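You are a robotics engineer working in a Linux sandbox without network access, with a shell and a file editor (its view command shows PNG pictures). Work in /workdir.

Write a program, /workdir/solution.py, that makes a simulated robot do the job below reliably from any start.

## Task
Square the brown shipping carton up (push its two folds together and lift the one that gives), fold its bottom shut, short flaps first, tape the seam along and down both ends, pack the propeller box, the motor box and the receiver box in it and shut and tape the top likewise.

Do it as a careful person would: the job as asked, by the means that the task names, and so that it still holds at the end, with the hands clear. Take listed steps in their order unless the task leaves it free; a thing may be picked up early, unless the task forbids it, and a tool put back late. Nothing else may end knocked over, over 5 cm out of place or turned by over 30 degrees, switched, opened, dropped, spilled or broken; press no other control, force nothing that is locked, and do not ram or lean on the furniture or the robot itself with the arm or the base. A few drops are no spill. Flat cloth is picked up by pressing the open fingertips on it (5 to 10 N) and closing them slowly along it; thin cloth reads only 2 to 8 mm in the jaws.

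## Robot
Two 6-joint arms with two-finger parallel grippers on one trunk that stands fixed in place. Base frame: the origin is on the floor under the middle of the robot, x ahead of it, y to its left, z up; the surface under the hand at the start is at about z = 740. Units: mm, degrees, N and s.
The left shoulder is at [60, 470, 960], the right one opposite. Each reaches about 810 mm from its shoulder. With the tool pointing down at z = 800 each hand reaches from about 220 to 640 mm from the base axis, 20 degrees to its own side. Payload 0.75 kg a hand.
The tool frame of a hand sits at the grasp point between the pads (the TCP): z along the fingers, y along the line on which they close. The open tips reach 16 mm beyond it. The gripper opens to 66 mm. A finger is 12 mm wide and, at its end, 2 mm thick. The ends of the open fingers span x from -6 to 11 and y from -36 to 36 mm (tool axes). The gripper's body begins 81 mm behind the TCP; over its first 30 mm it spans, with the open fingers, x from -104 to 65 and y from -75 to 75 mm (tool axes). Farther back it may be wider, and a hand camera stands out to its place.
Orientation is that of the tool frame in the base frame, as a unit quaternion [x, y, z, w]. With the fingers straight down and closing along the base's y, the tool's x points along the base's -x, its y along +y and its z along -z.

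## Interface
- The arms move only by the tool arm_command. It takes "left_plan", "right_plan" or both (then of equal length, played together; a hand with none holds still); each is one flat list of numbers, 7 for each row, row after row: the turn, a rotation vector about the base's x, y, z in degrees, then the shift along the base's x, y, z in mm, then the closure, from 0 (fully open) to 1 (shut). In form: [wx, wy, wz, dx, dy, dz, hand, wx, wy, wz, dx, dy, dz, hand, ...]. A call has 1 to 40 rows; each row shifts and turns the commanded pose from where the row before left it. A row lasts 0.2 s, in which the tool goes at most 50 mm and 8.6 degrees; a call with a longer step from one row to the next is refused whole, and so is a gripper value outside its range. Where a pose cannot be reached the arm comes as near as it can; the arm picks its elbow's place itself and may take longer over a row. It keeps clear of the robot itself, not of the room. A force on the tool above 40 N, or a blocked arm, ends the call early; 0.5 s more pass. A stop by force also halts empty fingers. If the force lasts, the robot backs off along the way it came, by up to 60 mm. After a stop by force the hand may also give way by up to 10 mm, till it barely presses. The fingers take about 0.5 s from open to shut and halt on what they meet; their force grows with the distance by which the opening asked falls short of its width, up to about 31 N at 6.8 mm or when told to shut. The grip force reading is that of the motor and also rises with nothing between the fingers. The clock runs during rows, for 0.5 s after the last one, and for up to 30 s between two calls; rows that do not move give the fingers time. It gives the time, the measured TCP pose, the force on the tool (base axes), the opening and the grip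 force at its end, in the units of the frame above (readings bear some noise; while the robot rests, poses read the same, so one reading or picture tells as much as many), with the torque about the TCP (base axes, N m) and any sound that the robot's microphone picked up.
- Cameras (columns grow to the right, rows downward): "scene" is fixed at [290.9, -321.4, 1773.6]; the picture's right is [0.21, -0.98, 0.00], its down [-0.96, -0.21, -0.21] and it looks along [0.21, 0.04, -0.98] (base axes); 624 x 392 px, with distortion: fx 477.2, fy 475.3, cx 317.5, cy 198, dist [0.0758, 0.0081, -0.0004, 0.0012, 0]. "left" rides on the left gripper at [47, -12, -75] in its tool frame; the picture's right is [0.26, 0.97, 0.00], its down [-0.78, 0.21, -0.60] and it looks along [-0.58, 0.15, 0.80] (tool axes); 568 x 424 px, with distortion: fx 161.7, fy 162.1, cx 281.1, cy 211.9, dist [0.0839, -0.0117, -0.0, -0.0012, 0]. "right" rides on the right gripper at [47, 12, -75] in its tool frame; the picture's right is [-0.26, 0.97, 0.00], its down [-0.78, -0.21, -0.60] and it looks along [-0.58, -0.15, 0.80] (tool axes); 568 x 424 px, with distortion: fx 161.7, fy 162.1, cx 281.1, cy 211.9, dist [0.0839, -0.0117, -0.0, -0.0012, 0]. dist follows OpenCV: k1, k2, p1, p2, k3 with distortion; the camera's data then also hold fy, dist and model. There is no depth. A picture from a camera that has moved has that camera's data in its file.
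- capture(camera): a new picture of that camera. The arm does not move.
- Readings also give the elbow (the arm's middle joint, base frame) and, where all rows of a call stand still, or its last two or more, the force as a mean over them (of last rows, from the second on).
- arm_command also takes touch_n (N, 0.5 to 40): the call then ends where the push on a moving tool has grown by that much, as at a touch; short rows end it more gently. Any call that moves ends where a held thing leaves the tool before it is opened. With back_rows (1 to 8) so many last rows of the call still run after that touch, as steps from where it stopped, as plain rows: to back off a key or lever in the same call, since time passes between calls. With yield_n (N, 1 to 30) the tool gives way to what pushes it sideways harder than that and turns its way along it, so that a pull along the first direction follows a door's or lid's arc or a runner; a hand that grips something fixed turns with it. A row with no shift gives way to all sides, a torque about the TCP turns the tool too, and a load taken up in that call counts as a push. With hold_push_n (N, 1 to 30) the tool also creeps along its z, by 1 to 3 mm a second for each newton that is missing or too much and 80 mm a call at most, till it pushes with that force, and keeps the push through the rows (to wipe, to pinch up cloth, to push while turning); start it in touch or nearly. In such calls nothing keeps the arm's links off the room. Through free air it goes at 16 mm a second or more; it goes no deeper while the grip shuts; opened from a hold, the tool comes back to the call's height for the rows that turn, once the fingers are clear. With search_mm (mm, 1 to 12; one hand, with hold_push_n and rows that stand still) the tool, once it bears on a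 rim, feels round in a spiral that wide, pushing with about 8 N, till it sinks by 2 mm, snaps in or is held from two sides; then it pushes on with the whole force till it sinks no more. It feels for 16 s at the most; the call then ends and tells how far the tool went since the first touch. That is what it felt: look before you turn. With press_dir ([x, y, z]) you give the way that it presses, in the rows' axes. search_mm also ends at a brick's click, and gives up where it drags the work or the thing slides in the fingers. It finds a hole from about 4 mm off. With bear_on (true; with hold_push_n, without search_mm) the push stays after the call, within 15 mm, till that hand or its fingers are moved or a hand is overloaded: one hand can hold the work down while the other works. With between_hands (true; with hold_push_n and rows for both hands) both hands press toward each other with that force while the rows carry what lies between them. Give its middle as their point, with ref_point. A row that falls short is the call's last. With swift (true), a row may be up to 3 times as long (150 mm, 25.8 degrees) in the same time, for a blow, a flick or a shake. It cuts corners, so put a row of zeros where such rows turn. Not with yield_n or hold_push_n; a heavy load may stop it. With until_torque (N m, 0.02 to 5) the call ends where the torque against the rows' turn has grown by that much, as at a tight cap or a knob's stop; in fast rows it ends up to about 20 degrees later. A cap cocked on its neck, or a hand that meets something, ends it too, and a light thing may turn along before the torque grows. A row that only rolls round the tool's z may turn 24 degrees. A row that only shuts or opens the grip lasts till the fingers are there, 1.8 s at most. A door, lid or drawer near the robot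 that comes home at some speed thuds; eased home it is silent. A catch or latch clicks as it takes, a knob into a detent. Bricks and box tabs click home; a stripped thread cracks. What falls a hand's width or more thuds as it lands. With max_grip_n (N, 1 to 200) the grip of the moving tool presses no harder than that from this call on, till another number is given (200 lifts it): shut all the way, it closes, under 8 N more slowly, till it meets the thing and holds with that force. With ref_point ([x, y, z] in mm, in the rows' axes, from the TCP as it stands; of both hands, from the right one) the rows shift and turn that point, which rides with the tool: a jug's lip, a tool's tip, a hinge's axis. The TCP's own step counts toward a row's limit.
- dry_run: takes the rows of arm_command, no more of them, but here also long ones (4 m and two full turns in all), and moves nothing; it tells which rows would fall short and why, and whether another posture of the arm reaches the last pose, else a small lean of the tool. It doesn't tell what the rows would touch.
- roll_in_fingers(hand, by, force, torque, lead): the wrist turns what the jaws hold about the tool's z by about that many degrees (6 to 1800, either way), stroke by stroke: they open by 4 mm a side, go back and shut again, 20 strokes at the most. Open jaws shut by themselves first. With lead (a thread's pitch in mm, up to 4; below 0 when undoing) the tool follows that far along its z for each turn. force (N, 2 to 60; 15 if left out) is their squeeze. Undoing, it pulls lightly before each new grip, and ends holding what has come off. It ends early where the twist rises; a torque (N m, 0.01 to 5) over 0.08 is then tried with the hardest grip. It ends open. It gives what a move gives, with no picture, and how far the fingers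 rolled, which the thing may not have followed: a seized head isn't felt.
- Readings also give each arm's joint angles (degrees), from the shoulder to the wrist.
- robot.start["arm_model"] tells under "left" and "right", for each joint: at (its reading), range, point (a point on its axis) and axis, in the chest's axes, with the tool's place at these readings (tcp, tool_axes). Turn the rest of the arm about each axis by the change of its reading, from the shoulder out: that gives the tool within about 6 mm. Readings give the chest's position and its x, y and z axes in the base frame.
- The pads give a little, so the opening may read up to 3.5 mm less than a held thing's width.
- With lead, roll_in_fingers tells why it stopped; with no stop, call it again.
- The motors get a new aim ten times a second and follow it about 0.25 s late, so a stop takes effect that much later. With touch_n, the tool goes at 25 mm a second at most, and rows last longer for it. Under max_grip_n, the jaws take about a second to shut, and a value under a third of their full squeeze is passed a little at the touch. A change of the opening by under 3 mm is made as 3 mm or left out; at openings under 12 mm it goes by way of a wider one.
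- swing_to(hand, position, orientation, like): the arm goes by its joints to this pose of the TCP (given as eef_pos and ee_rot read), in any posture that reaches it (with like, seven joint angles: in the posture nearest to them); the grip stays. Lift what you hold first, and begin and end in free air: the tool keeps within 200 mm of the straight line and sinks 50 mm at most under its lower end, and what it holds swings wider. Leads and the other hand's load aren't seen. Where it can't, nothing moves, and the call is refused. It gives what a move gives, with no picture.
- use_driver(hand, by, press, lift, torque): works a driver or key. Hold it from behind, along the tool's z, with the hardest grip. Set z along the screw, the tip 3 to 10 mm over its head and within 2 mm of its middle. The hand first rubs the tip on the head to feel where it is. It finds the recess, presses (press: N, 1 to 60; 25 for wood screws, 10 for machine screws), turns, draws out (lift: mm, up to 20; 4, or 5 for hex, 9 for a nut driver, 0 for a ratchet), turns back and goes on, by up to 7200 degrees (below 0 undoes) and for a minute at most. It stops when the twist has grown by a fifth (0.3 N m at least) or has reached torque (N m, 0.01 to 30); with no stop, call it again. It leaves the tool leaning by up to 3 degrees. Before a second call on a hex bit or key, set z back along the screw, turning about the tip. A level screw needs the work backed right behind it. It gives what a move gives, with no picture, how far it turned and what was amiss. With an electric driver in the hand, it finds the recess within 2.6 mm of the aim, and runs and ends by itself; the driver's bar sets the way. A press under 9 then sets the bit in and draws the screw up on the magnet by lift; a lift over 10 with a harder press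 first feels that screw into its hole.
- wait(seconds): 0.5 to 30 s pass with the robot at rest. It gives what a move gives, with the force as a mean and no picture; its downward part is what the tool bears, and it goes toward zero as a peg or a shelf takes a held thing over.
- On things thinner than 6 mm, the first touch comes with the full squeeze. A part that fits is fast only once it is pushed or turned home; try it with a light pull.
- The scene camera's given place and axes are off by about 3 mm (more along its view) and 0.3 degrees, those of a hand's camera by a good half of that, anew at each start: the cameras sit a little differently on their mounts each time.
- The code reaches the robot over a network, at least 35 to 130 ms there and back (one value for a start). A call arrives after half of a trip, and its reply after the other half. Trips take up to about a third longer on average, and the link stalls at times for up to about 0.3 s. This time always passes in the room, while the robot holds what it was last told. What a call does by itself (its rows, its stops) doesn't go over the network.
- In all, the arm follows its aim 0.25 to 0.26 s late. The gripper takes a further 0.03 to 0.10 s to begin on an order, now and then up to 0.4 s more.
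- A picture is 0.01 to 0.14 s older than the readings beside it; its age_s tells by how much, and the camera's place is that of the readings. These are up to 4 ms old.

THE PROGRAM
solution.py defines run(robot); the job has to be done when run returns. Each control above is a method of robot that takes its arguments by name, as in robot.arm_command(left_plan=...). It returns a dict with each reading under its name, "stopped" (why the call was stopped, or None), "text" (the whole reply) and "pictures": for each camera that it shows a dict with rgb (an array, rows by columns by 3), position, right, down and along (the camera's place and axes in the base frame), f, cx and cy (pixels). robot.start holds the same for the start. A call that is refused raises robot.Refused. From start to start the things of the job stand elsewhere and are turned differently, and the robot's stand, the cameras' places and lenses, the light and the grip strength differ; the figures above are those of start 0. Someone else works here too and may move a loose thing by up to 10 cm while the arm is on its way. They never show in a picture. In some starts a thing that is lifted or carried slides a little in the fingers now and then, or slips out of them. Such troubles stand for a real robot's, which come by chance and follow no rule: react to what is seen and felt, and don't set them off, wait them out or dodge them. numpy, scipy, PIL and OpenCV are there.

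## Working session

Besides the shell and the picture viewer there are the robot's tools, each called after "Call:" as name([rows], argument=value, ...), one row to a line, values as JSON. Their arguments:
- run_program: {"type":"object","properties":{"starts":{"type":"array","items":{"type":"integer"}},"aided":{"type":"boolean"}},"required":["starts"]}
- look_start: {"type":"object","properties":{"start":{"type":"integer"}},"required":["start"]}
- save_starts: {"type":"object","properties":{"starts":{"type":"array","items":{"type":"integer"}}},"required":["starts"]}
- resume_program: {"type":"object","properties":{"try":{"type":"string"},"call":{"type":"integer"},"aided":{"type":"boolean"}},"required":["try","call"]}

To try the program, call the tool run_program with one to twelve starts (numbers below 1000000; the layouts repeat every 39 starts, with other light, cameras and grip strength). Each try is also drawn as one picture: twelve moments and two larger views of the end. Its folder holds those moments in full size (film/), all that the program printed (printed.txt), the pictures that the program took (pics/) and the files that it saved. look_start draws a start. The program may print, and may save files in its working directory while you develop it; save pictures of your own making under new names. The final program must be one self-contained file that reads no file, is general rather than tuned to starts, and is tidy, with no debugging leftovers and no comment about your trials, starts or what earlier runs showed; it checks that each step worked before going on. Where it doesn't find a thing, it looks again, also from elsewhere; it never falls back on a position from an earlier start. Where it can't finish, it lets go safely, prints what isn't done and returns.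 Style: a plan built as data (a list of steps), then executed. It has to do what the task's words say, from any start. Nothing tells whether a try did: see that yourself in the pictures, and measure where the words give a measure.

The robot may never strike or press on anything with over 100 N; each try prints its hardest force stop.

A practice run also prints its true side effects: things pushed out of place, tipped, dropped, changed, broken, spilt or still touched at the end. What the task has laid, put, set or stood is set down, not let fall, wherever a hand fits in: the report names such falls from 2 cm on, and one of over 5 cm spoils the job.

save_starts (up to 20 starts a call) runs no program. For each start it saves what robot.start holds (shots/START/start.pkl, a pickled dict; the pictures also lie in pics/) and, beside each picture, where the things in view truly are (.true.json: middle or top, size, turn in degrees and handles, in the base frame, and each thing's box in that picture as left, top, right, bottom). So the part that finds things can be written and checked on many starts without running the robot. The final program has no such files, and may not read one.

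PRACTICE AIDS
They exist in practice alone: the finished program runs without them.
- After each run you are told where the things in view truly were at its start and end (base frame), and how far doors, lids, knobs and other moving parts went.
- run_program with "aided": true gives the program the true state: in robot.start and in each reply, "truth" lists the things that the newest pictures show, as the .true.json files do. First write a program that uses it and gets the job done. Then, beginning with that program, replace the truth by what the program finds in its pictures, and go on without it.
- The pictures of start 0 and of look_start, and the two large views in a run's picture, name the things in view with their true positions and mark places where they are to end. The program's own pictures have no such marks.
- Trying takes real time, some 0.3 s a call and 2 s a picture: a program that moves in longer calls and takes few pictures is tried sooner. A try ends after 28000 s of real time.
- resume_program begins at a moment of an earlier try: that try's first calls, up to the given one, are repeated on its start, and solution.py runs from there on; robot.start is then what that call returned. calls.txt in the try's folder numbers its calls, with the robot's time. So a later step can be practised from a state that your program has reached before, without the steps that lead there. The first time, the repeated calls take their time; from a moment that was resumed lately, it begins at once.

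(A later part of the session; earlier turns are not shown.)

View /workdir/v/a.png

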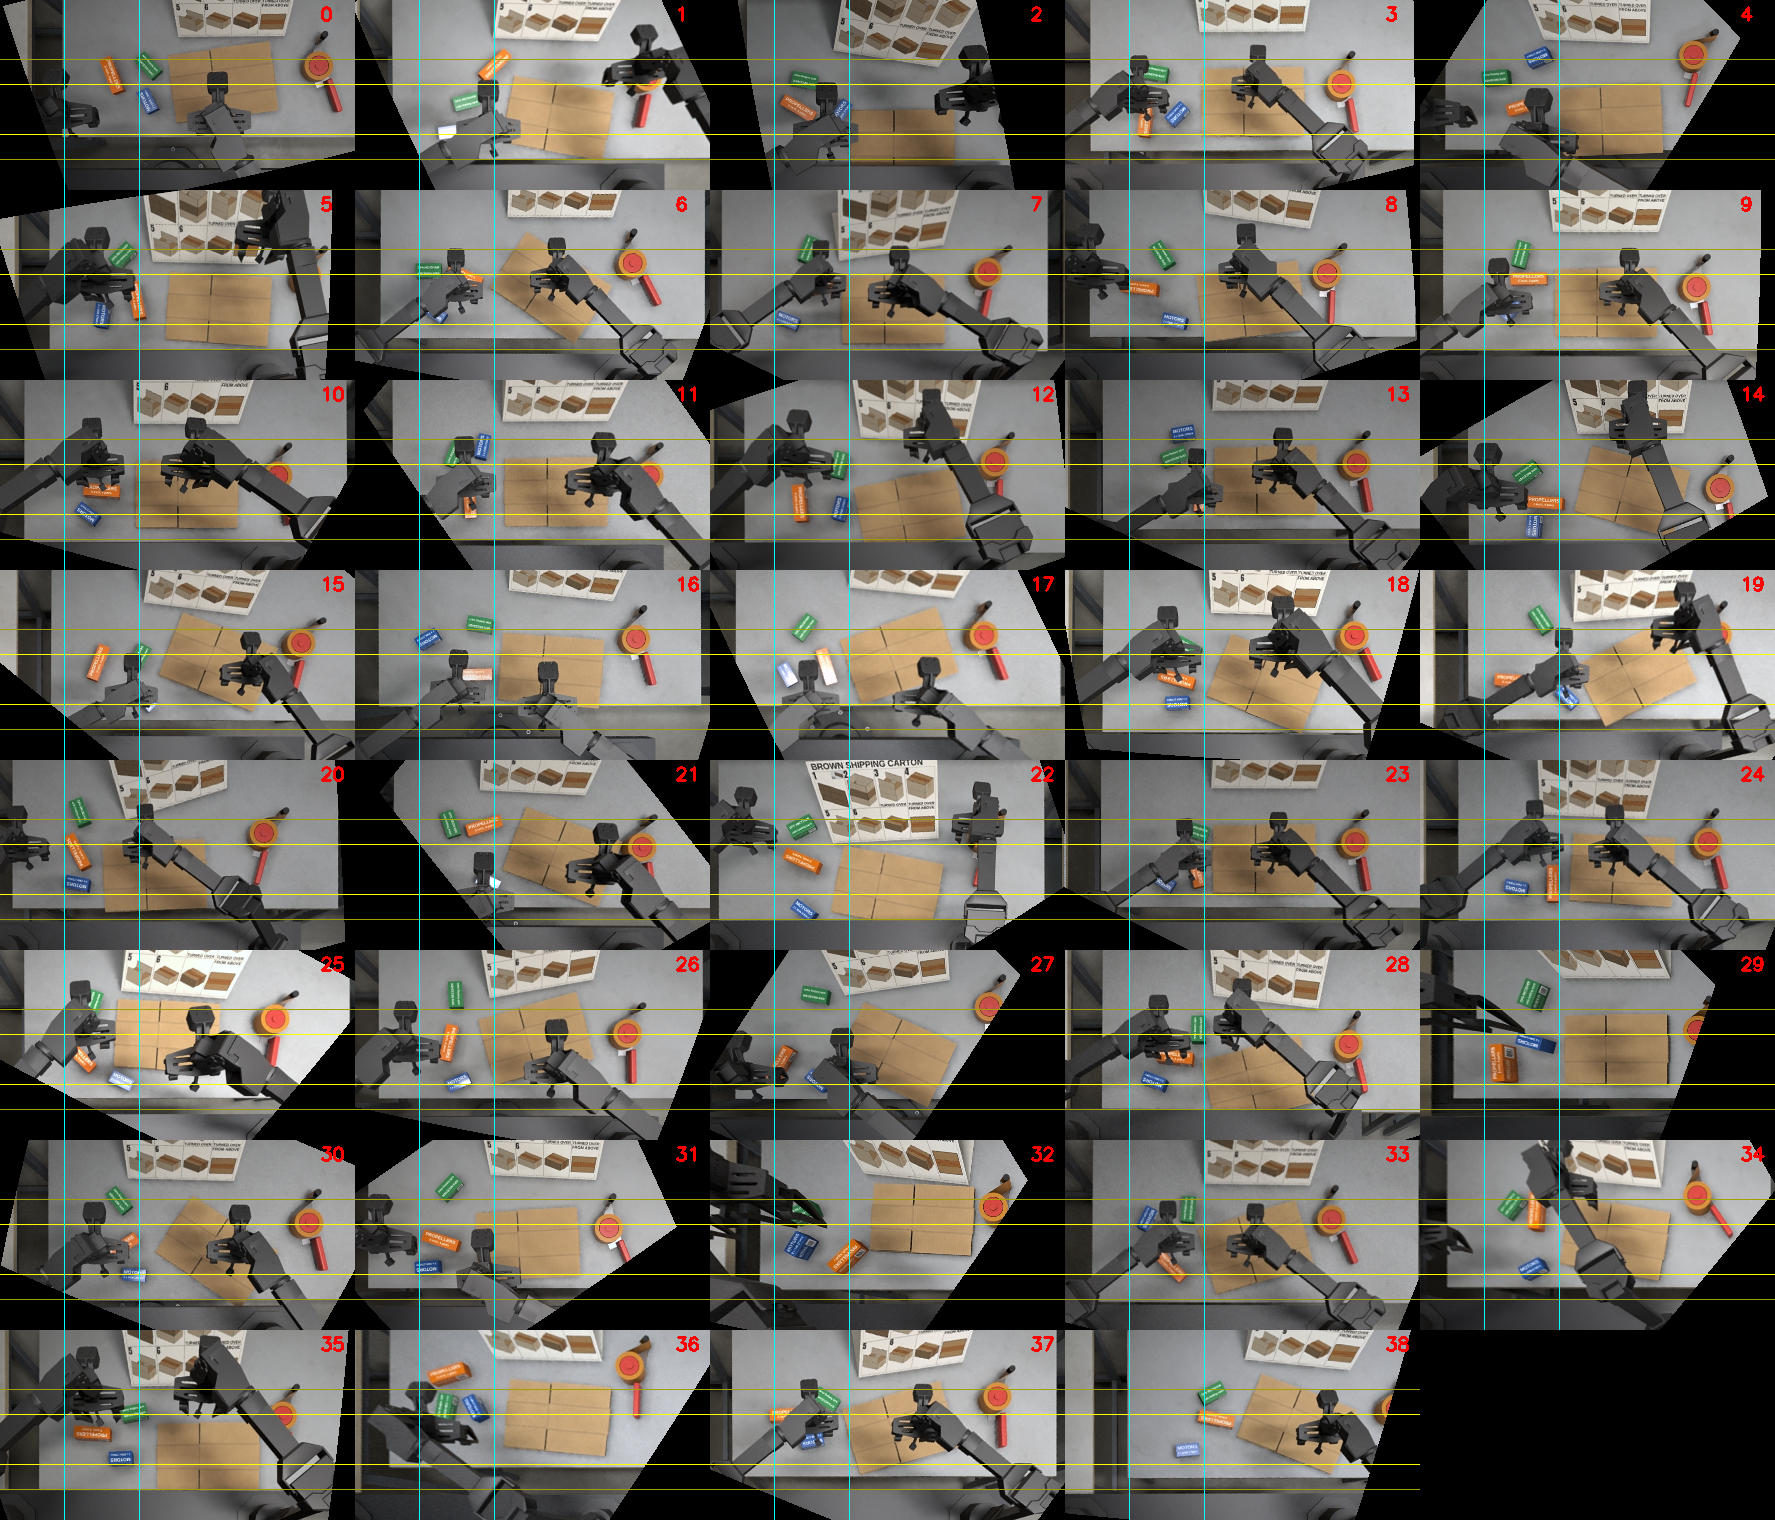

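```bash
cd /workdir; wc -l dev/*.py solution.py; cat solution.py; cat dev/core.py
```

```text
   266 dev/core.py
    12 dev/crop.py
   405 dev/eye.py
    29 dev/fric.py
    15 dev/geo.py
    14 dev/gun.py
   543 dev/job.py
   456 dev/job_066.py
    12 dev/lay.py
   161 dev/lib.py
   106 dev/mo.py
    10 dev/mont.py
    16 dev/ortho.py
    18 dev/plan.py
   104 dev/rig.py
    74 dev/tp.py
     5 solution.py
  2246 total
import sys; sys.path.insert(0,'/workdir/dev')
from tp import *
steps=['turn_over','spread_flaps',(pack,'motor box',1),(pack,'propeller box',-1)]
def run(robot):
    play(robot,Job,steps,'066_start31/241.pkl')
import math

import cv2
import numpy as np
from scipy.optimize import least_squares
from scipy.spatial.transform import Rotation

A = np.array
X, Y, Z = np.eye(3)
norm = np.linalg.norm
TABLE = 740.0
HANDS = ("left", "right")


class Trouble(Exception):
    """A step did not work."""


# ---------------------------------------------------------------- geometry

def unit(v):
    return A(v, float) / norm(v)


def level(v):
    return unit(v * A([1, 1, 0]))


def cs(deg):
    return math.cos(math.radians(deg)), math.sin(math.radians(deg))


def wrap(deg, period=360):
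    return (deg + period / 2) % period - period / 2


def turn(vector):
    return Rotation.from_rotvec(np.radians(vector)).as_matrix()


def rotvec(R):
    return np.degrees(Rotation.from_matrix(R).as_rotvec())


def heading(deg):
    return A([*cs(deg), 0])


def bearing(v):
    return math.degrees(math.atan2(v[1], v[0]))


def at(p, z):
    return A([p[0], p[1], z], float)


def tool(z, y):
    """Tool axes with the fingers along z, closing as nearly as possible along y."""
    z = unit(z)
    y = unit(y - z * (y @ z))
    return np.column_stack([np.cross(y, z), y, z])


def lowest(R, width=66):
    """How far the fingertips reach below the grasp point."""
    return -min(R[2] @ [x, y * (width / 2 + 3), 16] for x in (-3, 10) for y in (-1, 1))


def leaning(toward, lean, y):
    """Tool axes that point down, the tips swung by lean toward a level direction."""
    k, s = cs(lean)
    return tool(s * toward - k * Z, y)


# ---------------------------------------------------------------- arms

SHOULDER = {"left": A([60, 470, 960.0]), "right": A([60, -470, 960.0])}
UPPER_ARM, FOREARM, HAND, TIP, SPAN = A([59.5, 0, 300]), 300.0, 199.8, 16.0, 66.0
LIMITS = A([[-175, -104, 2, -175, -105, -175], [175, 70, 178, 175, 126, 175]])
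FRICTION = A([0.12, 0.58, 0.47, 0.22, 0.25, 0.18])
SAG = A([0, 0.7, 0.5, 0, 0, 0])
COMPLIANCE = A([0.8, 0.22, 0.26, 1.2, 0.4, 1.2])
NO_PUSH = np.zeros(3)


def forward(hand, q):
    upper = turn(Z * q[0]) @ turn(Y * q[1])
    fore = upper @ turn(Y * q[2])
    R = fore @ turn(Z * q[3]) @ turn(Y * q[4]) @ turn(Z * q[5])
    return SHOULDER[hand] + upper @ UPPER_ARM + FOREARM * fore[:, 2] + HAND * R[:, 2], R


def inverse(hand, p, R, near=None):
    """Joint angles for a pose (wrist bent down, or nearest to near); None if out of reach."""
    w = p - HAND * R[:, 2] - SHOULDER[hand]
    d, up = norm(w), norm(UPPER_ARM)
    if not 100 < d < up + FOREARM - 1:
        return None
    crank = math.atan2(UPPER_ARM[0], UPPER_ARM[2])
    pitch = math.atan2(norm(w[:2]), w[2]) - math.acos((up ** 2 + d * d - FOREARM ** 2) / (2 * up * d))
    elbow = math.pi - math.acos((up ** 2 + FOREARM ** 2 - d * d) / (2 * up * FOREARM))
    arm = np.degrees([math.atan2(w[1], w[0]), pitch - crank, elbow + crank])
    M = (turn(Z * arm[0]) @ turn(Y * (arm[1] + arm[2]))).T @ R
    wrist = np.degrees([math.atan2(M[1, 2], M[0, 2]), math.acos(np.clip(M[2, 2], -1, 1)),
                        math.atan2(M[2, 1], -M[2, 0])])
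    flipped = wrap(wrist * [1, -1, 1] + [180, 0, 180])
    if near is not None and abs(wrap(flipped - near[3:])).sum() < abs(wrap(wrist - near[3:])).sum():
        wrist = flipped
    return np.r_[arm, wrist]


def give(hand, q, forces):
    """By how many degrees the joints give when the hand exerts forces, each at a point in tool axes."""
    forces = [(point, force) for point, force in forces if force.any()]
    if not forces:
        return np.zeros(6)
    poses = [forward(hand, q + step) for step in np.eye(7, 6)]
    work = A([sum((p + R @ point) @ force for point, force in forces) for p, R in poses])
    return COMPLIANCE * (work[:6] - work[6]) / math.radians(1000)


def ease(hand, p, R):
    """Degrees by which a pose keeps clear of the joint limits and of a straight wrist."""
    q = inverse(hand, p, R)
    if q is None:
        return -99
    return min(*(q - LIMITS[0]), *(LIMITS[1] - q), q[2] - 25, q[4] - 8, 150 - abs(q[3]))


class Arm:
    """One arm: its readings, and the rows that lead it to a pose despite sag and joint friction."""
    push, point, weight, bent = NO_PUSH, NO_PUSH, (NO_PUSH, NO_PUSH), np.zeros(6)

    def __init__(self, hand, reply):
        self.hand, self.offset = hand, np.zeros(6)
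        self.read(reply)
        self.sag, self.side, self.grip, self.push = SAG.copy(), np.zeros(6), 0.0, NO_PUSH
        self.command = forward(hand, self.q - SAG)
        self.aim, self.goal = self.q, (self.p, self.R)

    def read(self, reply):
        hand = self.hand
        self.width, self.force = reply[hand + "_width"], A(reply[hand + "_wrist_force"])
        joints = A(reply[hand + "_joint angles"])[[0, 1, 3, 4, 5, 6]]
        if hand == "left":
            joints = joints * [-1, 1, 1, -1, 1, -1]
        q = inverse(hand, A(reply[hand + "_eef_pos"]), Rotation.from_quat(reply[hand + "_ee_rot"]).as_matrix(), joints)
        self.q = (joints if q is None else q) + self.offset
        self.p, self.R = forward(hand, self.q)

    def correct(self, by):
        """Take into account that the joints truly stand by this much beyond their readings."""
        self.offset, self.q, self.aim = self.offset + by, self.q + by, self.aim + by
        self.goal = self.p, self.R = forward(self.hand, self.q)

    def solve(self, p, R, near):
        q = inverse(self.hand, p, R, near)
        if q is None or (q < LIMITS[0]).any() or (q > LIMITS[1]).any():
            raise Trouble(f"the {self.hand} hand cannot reach {p.round()}")
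        return q

    def line(self, q0, p, R, steps):
        """Joint angles along the straight way from q0 to a pose."""
        p0, R0 = forward(self.hand, q0)
        way = [q0]
        for t in np.arange(1, steps + 1) / steps:
            way.append(self.solve(p0 + t * (p - p0), turn(t * rotvec(R @ R0.T)) @ R0, way[-1]))
            if abs(way[-1] - way[-2]).max() > 60:
                raise Trouble(f"the {self.hand} wrist would whip round near {p.round()}")
        return way[1:]

    def row(self, q, grip, push):
        bent = give(self.hand, q, [(self.point, push), self.weight])
        loaded = q + bent
        self.side = np.clip(self.side + (loaded - self.aim - self.bent) / 0.08, -1, 1)
        self.aim, self.bent, self.grip, self.push = q, bent, grip, push
        (p0, R0), (p, R) = self.command, forward(self.hand, loaded - self.offset - self.sag + FRICTION * self.side)
        step = np.r_[rotvec(R @ R0.T), p - p0]
        step /= max(1, norm(step[:3]) / 8.5, norm(step[3:]) / 49)
        self.command = p0 + step[3:], turn(step[:3]) @ R0
        return [*step, grip]

    def learn(self):
        """After a move through free air: take what is left of the error for sag."""
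        gain = 0.5 if norm(self.p - self.goal[0]) < 6 else 0.85
        self.sag = np.clip(self.sag + gain * wrap(self.q - self.aim) * (abs(self.side) > 0.9), SAG - 1.5, SAG + 1.5)
        if abs(self.q[4]) < 15:
            self.sag[[3, 5]] = 0
        self.aim = self.q

    def halt(self):
        self.command, self.goal = forward(self.hand, self.q - self.offset), (self.p, self.R)
        self.aim, self.side, self.bent, self.push = self.q, np.zeros(6), np.zeros(6), NO_PUSH


class Body:
    """Both arms. A waypoint is (position, axes, closure, force to exert); None keeps what the one before had."""

    def __init__(self, robot):
        self.robot = robot
        self.arms = {hand: Arm(hand, robot.start) for hand in HANDS}

    def __getitem__(self, hand):
        return self.arms[hand]

    def rows(self, plans, speed, by_joints):
        count = max(map(len, plans.values()))
        state = {hand: (self[hand].aim, *self[hand].goal, self[hand].grip, self[hand].push) for hand in plans}
        ways = {hand: [] for hand in plans}
        for i in range(count):
            targets, steps = {}, 1
            for hand, plan in plans.items():
                q0, *old = state[hand]
                new = (*plan[min(i, len(plan) - 1)], None, None, None)
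                p, R, grip, push = targets[hand] = [o if n is None else n for o, n in zip(old, new)]
                poses = [forward(hand, q0), (p, R)]
                steps = max(steps, math.ceil(norm(push - old[3]) / 5))
                if by_joints:
                    poses = [forward(hand, q) for q in np.linspace(q0, self[hand].solve(p, R, None), 9)]
                for (p0, R0), (p1, R1) in zip(poses, poses[1:]):
                    need = max(norm(p1 - p0) / speed, norm(rotvec(R1 @ R0.T)) / min(6.5, 1.5 + speed / 4))
                    steps = max(steps, math.ceil(need * (len(poses) - 1) - 1e-3))
            for hand, (p, R, grip, push) in targets.items():
                arm, (q0, *_, push0) = self[hand], state[hand]
                way = np.linspace(q0, arm.solve(p, R, None), steps + 1)[1:] if by_joints else arm.line(q0, p, R, steps)
                ways[hand] += [(q, grip, f) for q, f in zip(way, np.linspace(push0, push, steps + 1)[1:])]
                state[hand] = way[-1], p, R, grip, push
        for hand in plans:
            self[hand].goal = state[hand][1:3]
        return {hand: [self[hand].row(*step) for step in way] for hand, way in ways.items()}

    def move(self, speed=36, hold=0, by_joints=False, free=False, **plans):
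        """Play waypoints at speed mm a row. Returns False if the robot stopped short."""
        rows = self.rows({h: p if isinstance(p, list) else [p] for h, p in plans.items()}, speed, by_joints)
        for hand in rows:
            rows[hand] += [[0] * 6 + [self[hand].grip]] * hold
        self.heard = ""
        for first in range(0, len(rows[hand]), 40):
            reply = self.robot.arm_command(
                **{h + "_plan": [float(v) for row in r[first:first + 40] for v in row] for h, r in rows.items()})
            self.heard += str(reply.get("heard") or "")
            if reply["stopped"]:
                break
        for hand, arm in self.arms.items():
            arm.read(reply)
            if reply["stopped"]:
                arm.halt()
            elif hand in rows and free:
                arm.learn()
        self.log(reply, plans)
        return not reply["stopped"]

    def log(self, reply, plans): pass

    def go(self, within=2.5, **how):
        """Move through free air and make up for what is left of the error."""
        if not self.move(free=True, **how):
            raise Trouble("a hand met something on its way")
        for _ in range(2):
            off = {h: (None,) for h in HANDS if h in how and norm(self[h].p - self[h].goal[0]) > within}
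            if off:
                self.move(speed=3, free=True, **off)

    def shift(self, hand, by, grip=None, push=None):
        """The waypoint that lies by a step from the hand's last one."""
        return self[hand].goal[0] + by, None, grip, push
```

```bash
cd /workdir; cat dev/eye.py
```

```text
from collections import namedtuple
from core import *

LONG, SHORT, FLAP, BOARD = 240.0, 170.0, 86.5, 3.5
HINGE_LONG, HINGE_SHORT = 50.5, 47.0

# ---------------------------------------------------------------- pictures


class View:
    """A picture with its camera. axes: columns right, down, along."""

    def __init__(self, picture):
        self.rgb = A(picture["rgb"], np.float32)
        self.place = A(picture["position"], float)
        self.axes = Rotation.from_matrix(np.column_stack([picture[k] for k in ("right", "down", "along")])).as_matrix()
        self.lens = A([[picture["f"], 0, picture["cx"]], [0, picture["fy"], picture["cy"]], [0, 0, 1]])
        self.dist = A(picture["dist"], float)
        tint = np.log(cv2.blur(self.rgb, (3, 3)) + 8)
        tint -= tint.mean(2, keepdims=True)
        plain = tint[(self.rgb.min(2) > 70) & (self.rgb.max(2) < 245) & (np.ptp(tint, axis=2) < 0.3)]
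        if len(plain) > 500:
            self.rgb /= np.exp(np.median(plain, 0))

    def pixels(self, points, error=np.zeros(6)):
        """Where points show, the camera being off by error (shift, then turn)."""
        local = (points - self.place - error[:3]) @ turn(error[3:]) @ self.axes
        x, y = local[:, :2].T / np.maximum(local[:, 2], 1e-3)
        k1, k2, p1, p2, _ = self.dist
        r2 = np.minimum(x * x + y * y, 5.0)
        k = 1 + k1 * r2 + k2 * r2 * r2
        bent = np.column_stack([x * k + 2 * p1 * x * y + p2 * (r2 + 2 * x * x), y * k + p1 * (r2 + 2 * y * y) + 2 * p2 * x * y])
        return bent * self.lens[[0, 1], [0, 1]] + self.lens[:2, 2]

    def within(self, pixels, margin=0):
        return ((pixels >= margin) & (pixels <= A(self.rgb.shape[1::-1]) - 1 - margin)).all(-1)

    def sample(self, pixels, image=None):
        flat = pixels.reshape(len(pixels), -1, 2).astype(np.float32)
        values = cv2.remap(self.rgb if image is None else image, flat, None, cv2.INTER_LINEAR, borderMode=cv2.BORDER_REPLICATE)
        return values.reshape(*pixels.shape[:-1], -1)

    def shift(self, error):
        self.place, self.axes = self.place + error[:3], turn(error[3:]) @ self.axes

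    def plan(self, z):
        """The picture as a map of the plane at this height, on the points of MAP."""
        pixels = self.pixels(np.dstack([MAP, np.full(MAP.shape[:2], z)]).reshape(-1, 3)).reshape(MAP.shape)
        return self.sample(pixels) * self.within(pixels)[..., None]


CELL = 4
MAP = np.dstack(np.meshgrid(np.arange(80, 840, CELL), np.arange(-860, 560, CELL), indexing="ij")).astype(float)


def best_rectangle(score, length, width, yaws):
    """Middle, yaw and worth of the rectangle that holds the most of a map's score and has the least round it."""
    reach = int(math.hypot(length, width) / 2 / CELL) + 4
    grid = CELL * np.dstack(np.mgrid[-reach:reach + 1, -reach:reach + 1])
    best = None, None, -1
    for yaw in yaws:
        beyond = (abs(grid @ turn(Z * yaw)[:2, :2]) - [length / 2, width / 2]).max(2)
        inside, border = beyond < 0, (beyond > 2) & (beyond < 14)
        worth = cv2.filter2D(score.astype(np.float32), -1, inside / inside.sum() - 0.5 * border / border.sum(),
                             borderType=cv2.BORDER_CONSTANT)
        if worth.max() > best[2]:
            best = MAP.reshape(-1, 2)[worth.argmax()], yaw, worth.max()
    return best


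def warmth(rgb):
    return (rgb[..., 0] - rgb[..., 2]) / (rgb[..., 0] + rgb[..., 2] + 40)


def brown(rgb):
    """1 for card, 0 for what is grey."""
    return np.clip(warmth(rgb) / 0.2, 0, 1.2)


def dark(rgb):
    return np.clip((120 - rgb.mean(-1)) / 60, 0, 1)


# A solid is an array of four rows: a corner and the three edges that leave it.

def entry(solids, origin, rays):
    """How far along each ray the first solid is met, in ray lengths."""
    inverses = np.linalg.inv(solids[:, 1:])
    start = np.einsum("si,sij->sj", origin - solids[:, 0], inverses)
    with np.errstate(divide="ignore", invalid="ignore"):
        pace = 1 / np.einsum("ri,sij->rsj", rays, inverses)
        low, high = -start * pace, (1 - start) * pace
    near, far = np.minimum(low, high).max(2), np.maximum(low, high).min(2)
    return np.where((near < far) & (far > 0), near, np.inf).min(1)


def rim(solids, spacing):
    """Samples along the long edges of solids: which solid, the weights of its rows, and the edge's row."""
    samples = []
    for s, solid in enumerate(solids):
        for row in (1, 2, 3):
            count = round(norm(solid[row]) / spacing)
            for corner in ((0, 0), (0, 1), (1, 0), (1, 1)):
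                samples += [(s, row, 1, *np.insert(A(corner, float), row - 1, (i + 0.5) / count)) for i in range(count)]
    samples = A(samples)
    return samples[:, 0].astype(int), samples[:, 2:], samples[:, 1].astype(int)


def block(*spans):
    """The solid between the given ends on x, y and z."""
    low, high = A(spans, float).T
    return np.vstack([low, np.diag(high - low)])


def placed(solids, p, R):
    return solids @ R.T + p * A([[1], [0], [0], [0]])


def skin(solids, spacing=16):
    index, weights, _ = rim(solids, spacing)
    return np.einsum("ni,nij->nj", weights, solids[index])


def distance(points, solids):
    lengths = norm(solids[:, 1:], axis=2)
    local = np.einsum("psj,sij->psi", points[:, None] - solids[:, 0], solids[:, 1:] / lengths[..., None])
    return norm(np.maximum(np.maximum(-local, local - lengths), 0), axis=2).min()


def seek(view, error, points, along, outward, colour, window, darkest=0.3):
    """Look across an edge, at each of its points, for where the colour ends: which were found, their pixels and normals."""
    pixels = view.pixels(points, error)
    tangent = view.pixels(points + along, error) - pixels
    tangent /= norm(tangent, axis=1, keepdims=True)
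    normal = tangent[:, ::-1] * [1, -1]
    normal *= np.sign(((view.pixels(points + outward, error) - pixels) * normal).sum(1, keepdims=True))
    offsets = np.arange(-window - 3, window + 3.5, 0.5)
    across = pixels[:, None] + offsets[:, None] * normal[:, None]
    rgb = view.sample(across[:, :, None] + A([-3, -1, 1, 3])[:, None] * tangent[:, None, None]).mean(2)
    fit = colour(rgb)
    drop = (fit[:, 1:-11] + fit[:, 3:-9] - fit[:, 9:-3] - fit[:, 11:-1]) / 2
    best = (drop * (1 - 0.4 * (offsets[6:-6] / window) ** 2)).argmax(1)
    n = np.arange(len(points))
    near = rgb[n[:, None], best[:, None] + np.arange(13)]
    inner, outer = near[:, 1], near[:, 11]
    step = inner - outer
    share = ((near[:, 2:11] - outer[:, None]) * step[:, None]).sum(2) / ((step ** 2).sum(1)[:, None] + 1)
    offset = offsets[best + 6] + (np.clip(share, 0, 1).sum(1) - 4.5) / 2
    good = (drop[n, best] > 0.4) & (outer.mean(1) >= darkest * inner.mean(1))
    return good, (pixels + offset[:, None] * normal)[good], normal[good]


def outline(view, error, solids, samples, colour, window, hiding=None):
    """Find the solids' outline in a picture: the samples found, their pixels and normals, and how many were sought."""
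    index, weights, row = samples
    points = np.einsum("ni,nij->nj", weights, solids[index])
    along = solids[index, row] / norm(solids[index, row], axis=1, keepdims=True)
    origin = view.place + error[:3]
    rays = points - origin
    side = np.cross(rays, along)
    side *= 0.6 / np.maximum(norm(side, axis=1, keepdims=True), 1e-6)
    plus, minus = (np.isfinite(entry(solids, origin, rays + sign * side)) for sign in (1, -1))
    side[plus] *= -1
    pixels = view.pixels(points, error)
    ahead = rays @ view.axes[:, 2] > 0.4 * norm(rays, axis=1)
    keep = (plus != minus) & ahead & view.within(pixels, 4)
    keep &= ~np.isfinite(entry(solids, origin, rays + side * norm(rays, axis=1, keepdims=True) * 5 / view.lens[0, 0]))
    if hiding is not None:
        keep &= entry(hiding, origin, rays) > 1
    keep = np.flatnonzero(keep)
    if not len(keep):
        return keep, np.zeros((0, 2)), np.zeros((0, 2)), 0
    good, seen, normal = seek(view, error, points[keep], along[keep], side[keep], colour, window)
    return keep[good], seen, normal, len(keep)


Fit = namedtuple("Fit", "values share errors edges")


def match(shape, guess, spread, views, colour=brown, windows=(14, 10, 6, 4, 3, 2), spacing=9, hiding=None):
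    """Fit shape(values) to its outline in views, each given as (view, how far its camera may be off in mm and degrees).

    Returns the values, the cameras' errors and the share of the outline that fits."""
    count = len(guess)
    prior = np.r_[guess, np.zeros(6 * len(views))]
    sigma = np.r_[spread, np.repeat([doubt for _, *doubt in views], 3)] + 1e-6
    state, samples = prior.copy(), rim(shape(prior[:count]), spacing)
    for window in windows:
        errors, solids = state[count:].reshape(-1, 6), shape(state[:count])
        found = [outline(view, error, solids, samples, colour, window, hiding) for (view, *_), error in zip(views, errors)]

        def misses(x):
            solids = shape(x[:count])
            return np.concatenate([
                ((view.pixels(np.einsum("ni,nij->nj", samples[1][k], solids[samples[0][k]]), error) - seen) * normal).sum(1)
                for (view, *_), error, (k, seen, normal, _) in zip(views, x[count:].reshape(-1, 6), found)])

        miss = misses(state)
        loose = np.flatnonzero(sigma > 1e-3)
        slopes = np.column_stack([(misses(state + 0.05 * np.eye(len(state))[i]) - miss) / 0.05 for i in loose])
        step = np.zeros(len(loose))
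        for scale in np.geomspace(window, max(window / 6, 0.6), 6):
            weight = 1 / (1 + ((miss + slopes @ step) / scale) ** 2) ** 2 / (2 * max(scale, 1)) ** 2
            normal_matrix = (slopes.T * weight) @ slopes + np.diag(sigma[loose] ** -2)
            step = -np.linalg.solve(normal_matrix, slopes.T @ (weight * miss) + ((state - prior) / sigma ** 2)[loose])
        state[loose] += step
    miss = miss + slopes @ step
    match.doubt = np.zeros(len(state)); match.doubt[loose] = np.sqrt(np.diag(np.linalg.inv(normal_matrix))); match.found = found; match.miss = miss
    edges = [(np.einsum("ni,nij->nj", samples[1][k], solids[samples[0][k]]), seen, normal) for k, seen, normal, _ in found]
    return Fit(state[:count], (abs(miss) < 1.2).sum() / max(40, sum(f[3] for f in found)), state[count:].reshape(-1, 6), edges)


# ---------------------------------------------------------------- the carton

def carton_axes(yaw, rise=0):
    """Columns: along the front wall, bottom to top, front to back. rise lifts the bottom end."""
    u = heading(yaw)
    return turn(-rise * u) @ np.column_stack([u, np.cross(Z, u), Z])


def carton(origin, axes, angle, bottom=(0, 0, 0, 0), top=(0, 0, 0, 0)):
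    """The twelve boards. origin is the middle of the front wall's outer face; flaps: front, right, back, left, folded inward."""
    k, s = cs(angle)
    corners = A([[-120, 0, 0], [120, 0, 0], [120 + SHORT * k, 0, SHORT * s], [-120 + SHORT * k, 0, SHORT * s]]) + BOARD * Z
    boards = []
    for i, (start, end) in enumerate(zip(corners, np.roll(corners, -1, 0))):
        along, half = unit(end - start), (HINGE_LONG, HINGE_SHORT)[i % 2]
        inward = np.cross(along, Y)
        boards.append([start - half * Y, end - start, 2 * half * Y, -BOARD * inward])
        for sign, fold in ((-1, bottom[i]), (1, top[i])):
            k, s = cs(fold)
            boards.append([start + 3 * along + sign * half * Y, end - start - 6 * along,
                           FLAP * (sign * k * Y + s * inward), BOARD * (sign * s * Y - k * inward)])
    boards = A(boards) @ axes.T
    boards[:, 0] += origin
    return boards


def blank(values):
    x, y, yaw = values
    return carton(A([x, y, TABLE]), carton_axes(yaw), 2)


def standing(values, shut_below=False):
    """The carton on end: its middle, yaw and wall angle, then the folds of the four flaps that point up."""
    x, y, yaw, angle, *flaps = values
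    axes = carton_axes(yaw, 90)
    k, s = cs(angle)
    middle = A([x, y, TABLE + HINGE_LONG + (0 if shut_below else FLAP)])
    origin = middle - axes @ [SHORT / 2 * k, 0, SHORT / 2 * s + BOARD / 2]
    return carton(origin, axes, angle, flaps, [90 * shut_below] * 4)


# ---------------------------------------------------------------- the cameras

# Edges of the open fingers as the right hand's camera sees them (tool axes): from, to, outward.
FINGER_EDGES = A([
    [[9.1, -36.8, 12.7], [13.8, -47.2, -10.7], X], [[-2.8, -33.4, 8.8], [-7.8, -33.3, -14.8], -X],
    [[9.9, 37.1, 9.9], [14.0, 46.8, -11.4], X], [[-2.0, 32.5, 5.2], [-4.6, 32.5, -23.1], -X],
    [[5.1, -33.2, 15.7], [2.2, -33.2, 15.7], Z], [[6.4, 32.5, 15.7], [2.8, 32.5, 15.7], Z]])


def gaps(view, error, points, seen, normal):
    return ((view.pixels(points, error) - seen) * normal).sum(1)


def mount_error(hand, shots):
    """How far a hand's camera sits from its given place (tool axes), by where the fingers show."""
    start, end, outward = np.tile(FINGER_EDGES * [1, -1 if hand == "left" else 1, 1], (7, 1, 1)).swapaxes(0, 1)
    points = start + np.repeat(np.linspace(0, 1, 7), len(FINGER_EDGES))[:, None] * (end - start)
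    shift = np.zeros(3)
    for window in (10, 5, 3):
        found = []
        for view, q in shots:
            p, R = forward(hand, q)
            good, *edge = seek(view, np.r_[R @ shift, 0, 0, 0], p + points @ R.T, (end - start) @ R.T / 20, outward @ R.T, dark, window)
            found.append((view, R, p + points[good] @ R.T, *edge))
        shift = least_squares(
            lambda x: np.concatenate([gaps(view, np.r_[R @ x, 0, 0, 0], *edge) for view, R, *edge in found] + [x / 2]),
            shift, loss="soft_l1", f_scale=0.5).x
    return shift


def joint_errors(scene, shots, flat):
    """The errors of both arms' joint readings and of the scene camera that make all views of the flat carton agree."""
    middle = A([*flat[:2], TABLE])
    found = [(None, scene, None, match(blank, flat, [0, 0, 0], [(scene, 1, 0.1)], windows=(3, 2)).edges[0])]
    for hand in HANDS:
        for view, q in shots[hand]:
            fit = match(blank, flat, [0, 0, 0], [(view, 15, 4)], windows=(30, 22, 14, 8, 5, 3, 2))
            print('   view', hand, q.round(), fit.errors[0], round(fit.share, 2), len(fit.edges[0][0]))
            if fit.share > 0.4:
                found.append((hand, view, q, fit.edges[0]))
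    if min(sum(entry[0] == hand for entry in found) for hand in HANDS) < 3:
        raise Trouble("the hands' cameras do not make out the flat carton")
    spread = A([1.2, 0.6, 0.6, 2.5, 2.5, 2.5] * 2 + [3, 3, 4, 0.3, 0.3, 0.3] + [20, 20, 2])

    def misses(x):
        parts = [x / spread]
        for hand, view, q, (points, *edge) in found:
            error = x[12:18]
            if hand:
                (p0, R0), (p, R) = forward(hand, q), forward(hand, q + x[6 * HANDS.index(hand):][:6])
                error = np.r_[p + R @ R0.T @ (view.place - p0) - view.place, rotvec(R @ R0.T)]
            moved = middle + (points - middle) @ turn(Z * x[20]).T + [x[18], x[19], 0]
            miss = gaps(view, error, moved, *edge)
            parts.append(np.arcsinh(2 * miss) / (8 if hand else 4))
        return np.concatenate(parts)

    result = least_squares(misses, np.zeros(len(spread)), max_nfev=40)
    print('   bundle', result.x, np.median(abs(np.sinh(result.fun[21:] * 8) / 2)), result.nfev)
    return {"left": result.x[:6], "right": result.x[6:12], "scene": result.x[12:18]}


class Eyes:
    def __init__(self, robot, body):
        self.robot, self.body, self.scene_error, self.mounts = robot, body, np.zeros(6), {}
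        for hand in HANDS:
            view, arm = View(robot.start["pictures"][hand]), body[hand]
            self.mounts[hand] = arm.R.T @ (view.place - arm.p), arm.R.T @ view.axes

    def look(self, camera="scene"):
        view = View(self.robot.capture(camera=camera)["pictures"][camera])
        if camera == "scene":
            view.shift(self.scene_error)
        else:
            arm, (place, axes) = self.body[camera], self.mounts[camera]
            view.place, view.axes = arm.p + arm.R @ place, arm.R @ axes
        return view

    def calibrate(self, scene, shots, flat):
        for hand in HANDS:
            shift = mount_error(hand, shots[hand]); print('   mount', hand, shift)
            self.mounts[hand] = self.mounts[hand][0] + shift, self.mounts[hand][1]
            for view, q in shots[hand]:
                view.place = view.place + forward(hand, q)[1] @ shift
        errors = joint_errors(scene, shots, flat)
        self.scene_error = self.scene_error + errors["scene"]
        for hand in HANDS:
            self.body[hand].correct(errors[hand])


def find_blank(view):
    """x, y and yaw of the flat carton's front wall, or None."""
    tone = warmth(view.plan(TABLE + 10))
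    middle, yaw, worth = best_rectangle((tone > 0.1) & (tone < 0.42), LONG + SHORT, 274, range(-138, -41, 3))
    fit = match(blank, [*(middle - SHORT / 2 * heading(yaw)[:2]), yaw], [15, 15, 4], [(view, 0, 0)], windows=(10, 6, 4, 3, 2))
    find_blank.info = worth, fit.share
    return fit.values if worth > 0.35 and fit.share > 0.35 else None


# ---------------------------------------------------------------- the tape gun

ROLL, ROLLER = A([37.5, 7.5, 0]), A([141.5, -50.5, 0])
RIM, HUB, FACE = 55.0, 37.0, 24.0


def orange(rgb):
    r, g, b = np.moveaxis(rgb, -1, 0)
    return np.clip(np.minimum(g - b, 1.5 * (r - g)) / (r + 20) / 0.22, 0, 1)


def red(rgb):
    r, g, b = np.moveaxis(rgb, -1, 0)
    return np.clip((r - g - abs(g - b)) / (r + 20) / 0.35, 0, 1)


def gun_edges(eye):
    """Edges of the tape gun seen from a place, in its own axes: (points, along, outward, colour) for each kind."""
    radial = A([heading(a) for a in range(0, 360, 6)])
    round_, toward = np.cross(Z, radial), (eye - ROLL) * [1, 1, 0]
    far = radial @ toward < RIM
    edges = [(ROLL + FACE * Z + HUB * radial, round_, -radial, orange),
             ((ROLL + FACE * Z + RIM * radial)[far], round_[far], radial[far], orange)]
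    for side in (1, -1):
        if norm(toward) > RIM + 10:
            out = heading(bearing(toward) + side * math.degrees(math.acos(RIM / norm(toward))))
            edges.append((ROLL + RIM * out + np.outer(np.arange(-18, 20, 4), Z), Z, out, orange))
        corner = A([0, -17.3 + side * 10, 15.5]) if side * (eye[1] + 17) < 12 else A([0, -17 + side * 11.5, -14])
        edges.append((corner + np.outer(np.r_[-48:-28:3, -145:-50:12], X), X, side * Y, red))
    edges.append((A([-25.5, -17, 16]) + np.outer([-6, -3, 0, 3, 6], Y), Y, X, red))
    return edges


def match_gun(view, pose, values, spread, windows):
    """Fit pose(values), the gun's place and axes, to a picture. Returns the values and how much of the hub's rim fits."""
    for window in windows:
        p, R = pose(values)
        found = []
        for points, along, outward, colour in gun_edges(R.T @ (view.place - p)):
            world = p + points @ R.T
            keep = view.within(view.pixels(world), 3) & ((world - view.place) @ view.axes[:, 2] > 20)
            along, outward = (np.broadcast_to(v, points.shape)[keep] @ R.T / 2 for v in (along, outward))
            good, *edge = seek(view, np.zeros(6), world[keep], along, outward, colour, window, 0) if keep.any() else (keep[:0], *np.zeros((2, 0, 2)))
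            found.append((points[keep][good], *edge))
        points, seen, normal = map(np.concatenate, zip(*found))

        def misses(x):
            p, R = pose(x)
            return gaps(view, np.zeros(6), p + points @ R.T, seen, normal)

        scale = max(window / 4, 0.7)
        values = least_squares(lambda x: np.r_[np.arcsinh(misses(x) / scale), x / spread], values, max_nfev=12).x
    match_gun.dbg = points, seen, misses(values), [len(f[0]) for f in found]
    return values, (abs(misses(values)[:len(found[0][0])]) < 1.2).sum() / 60
```

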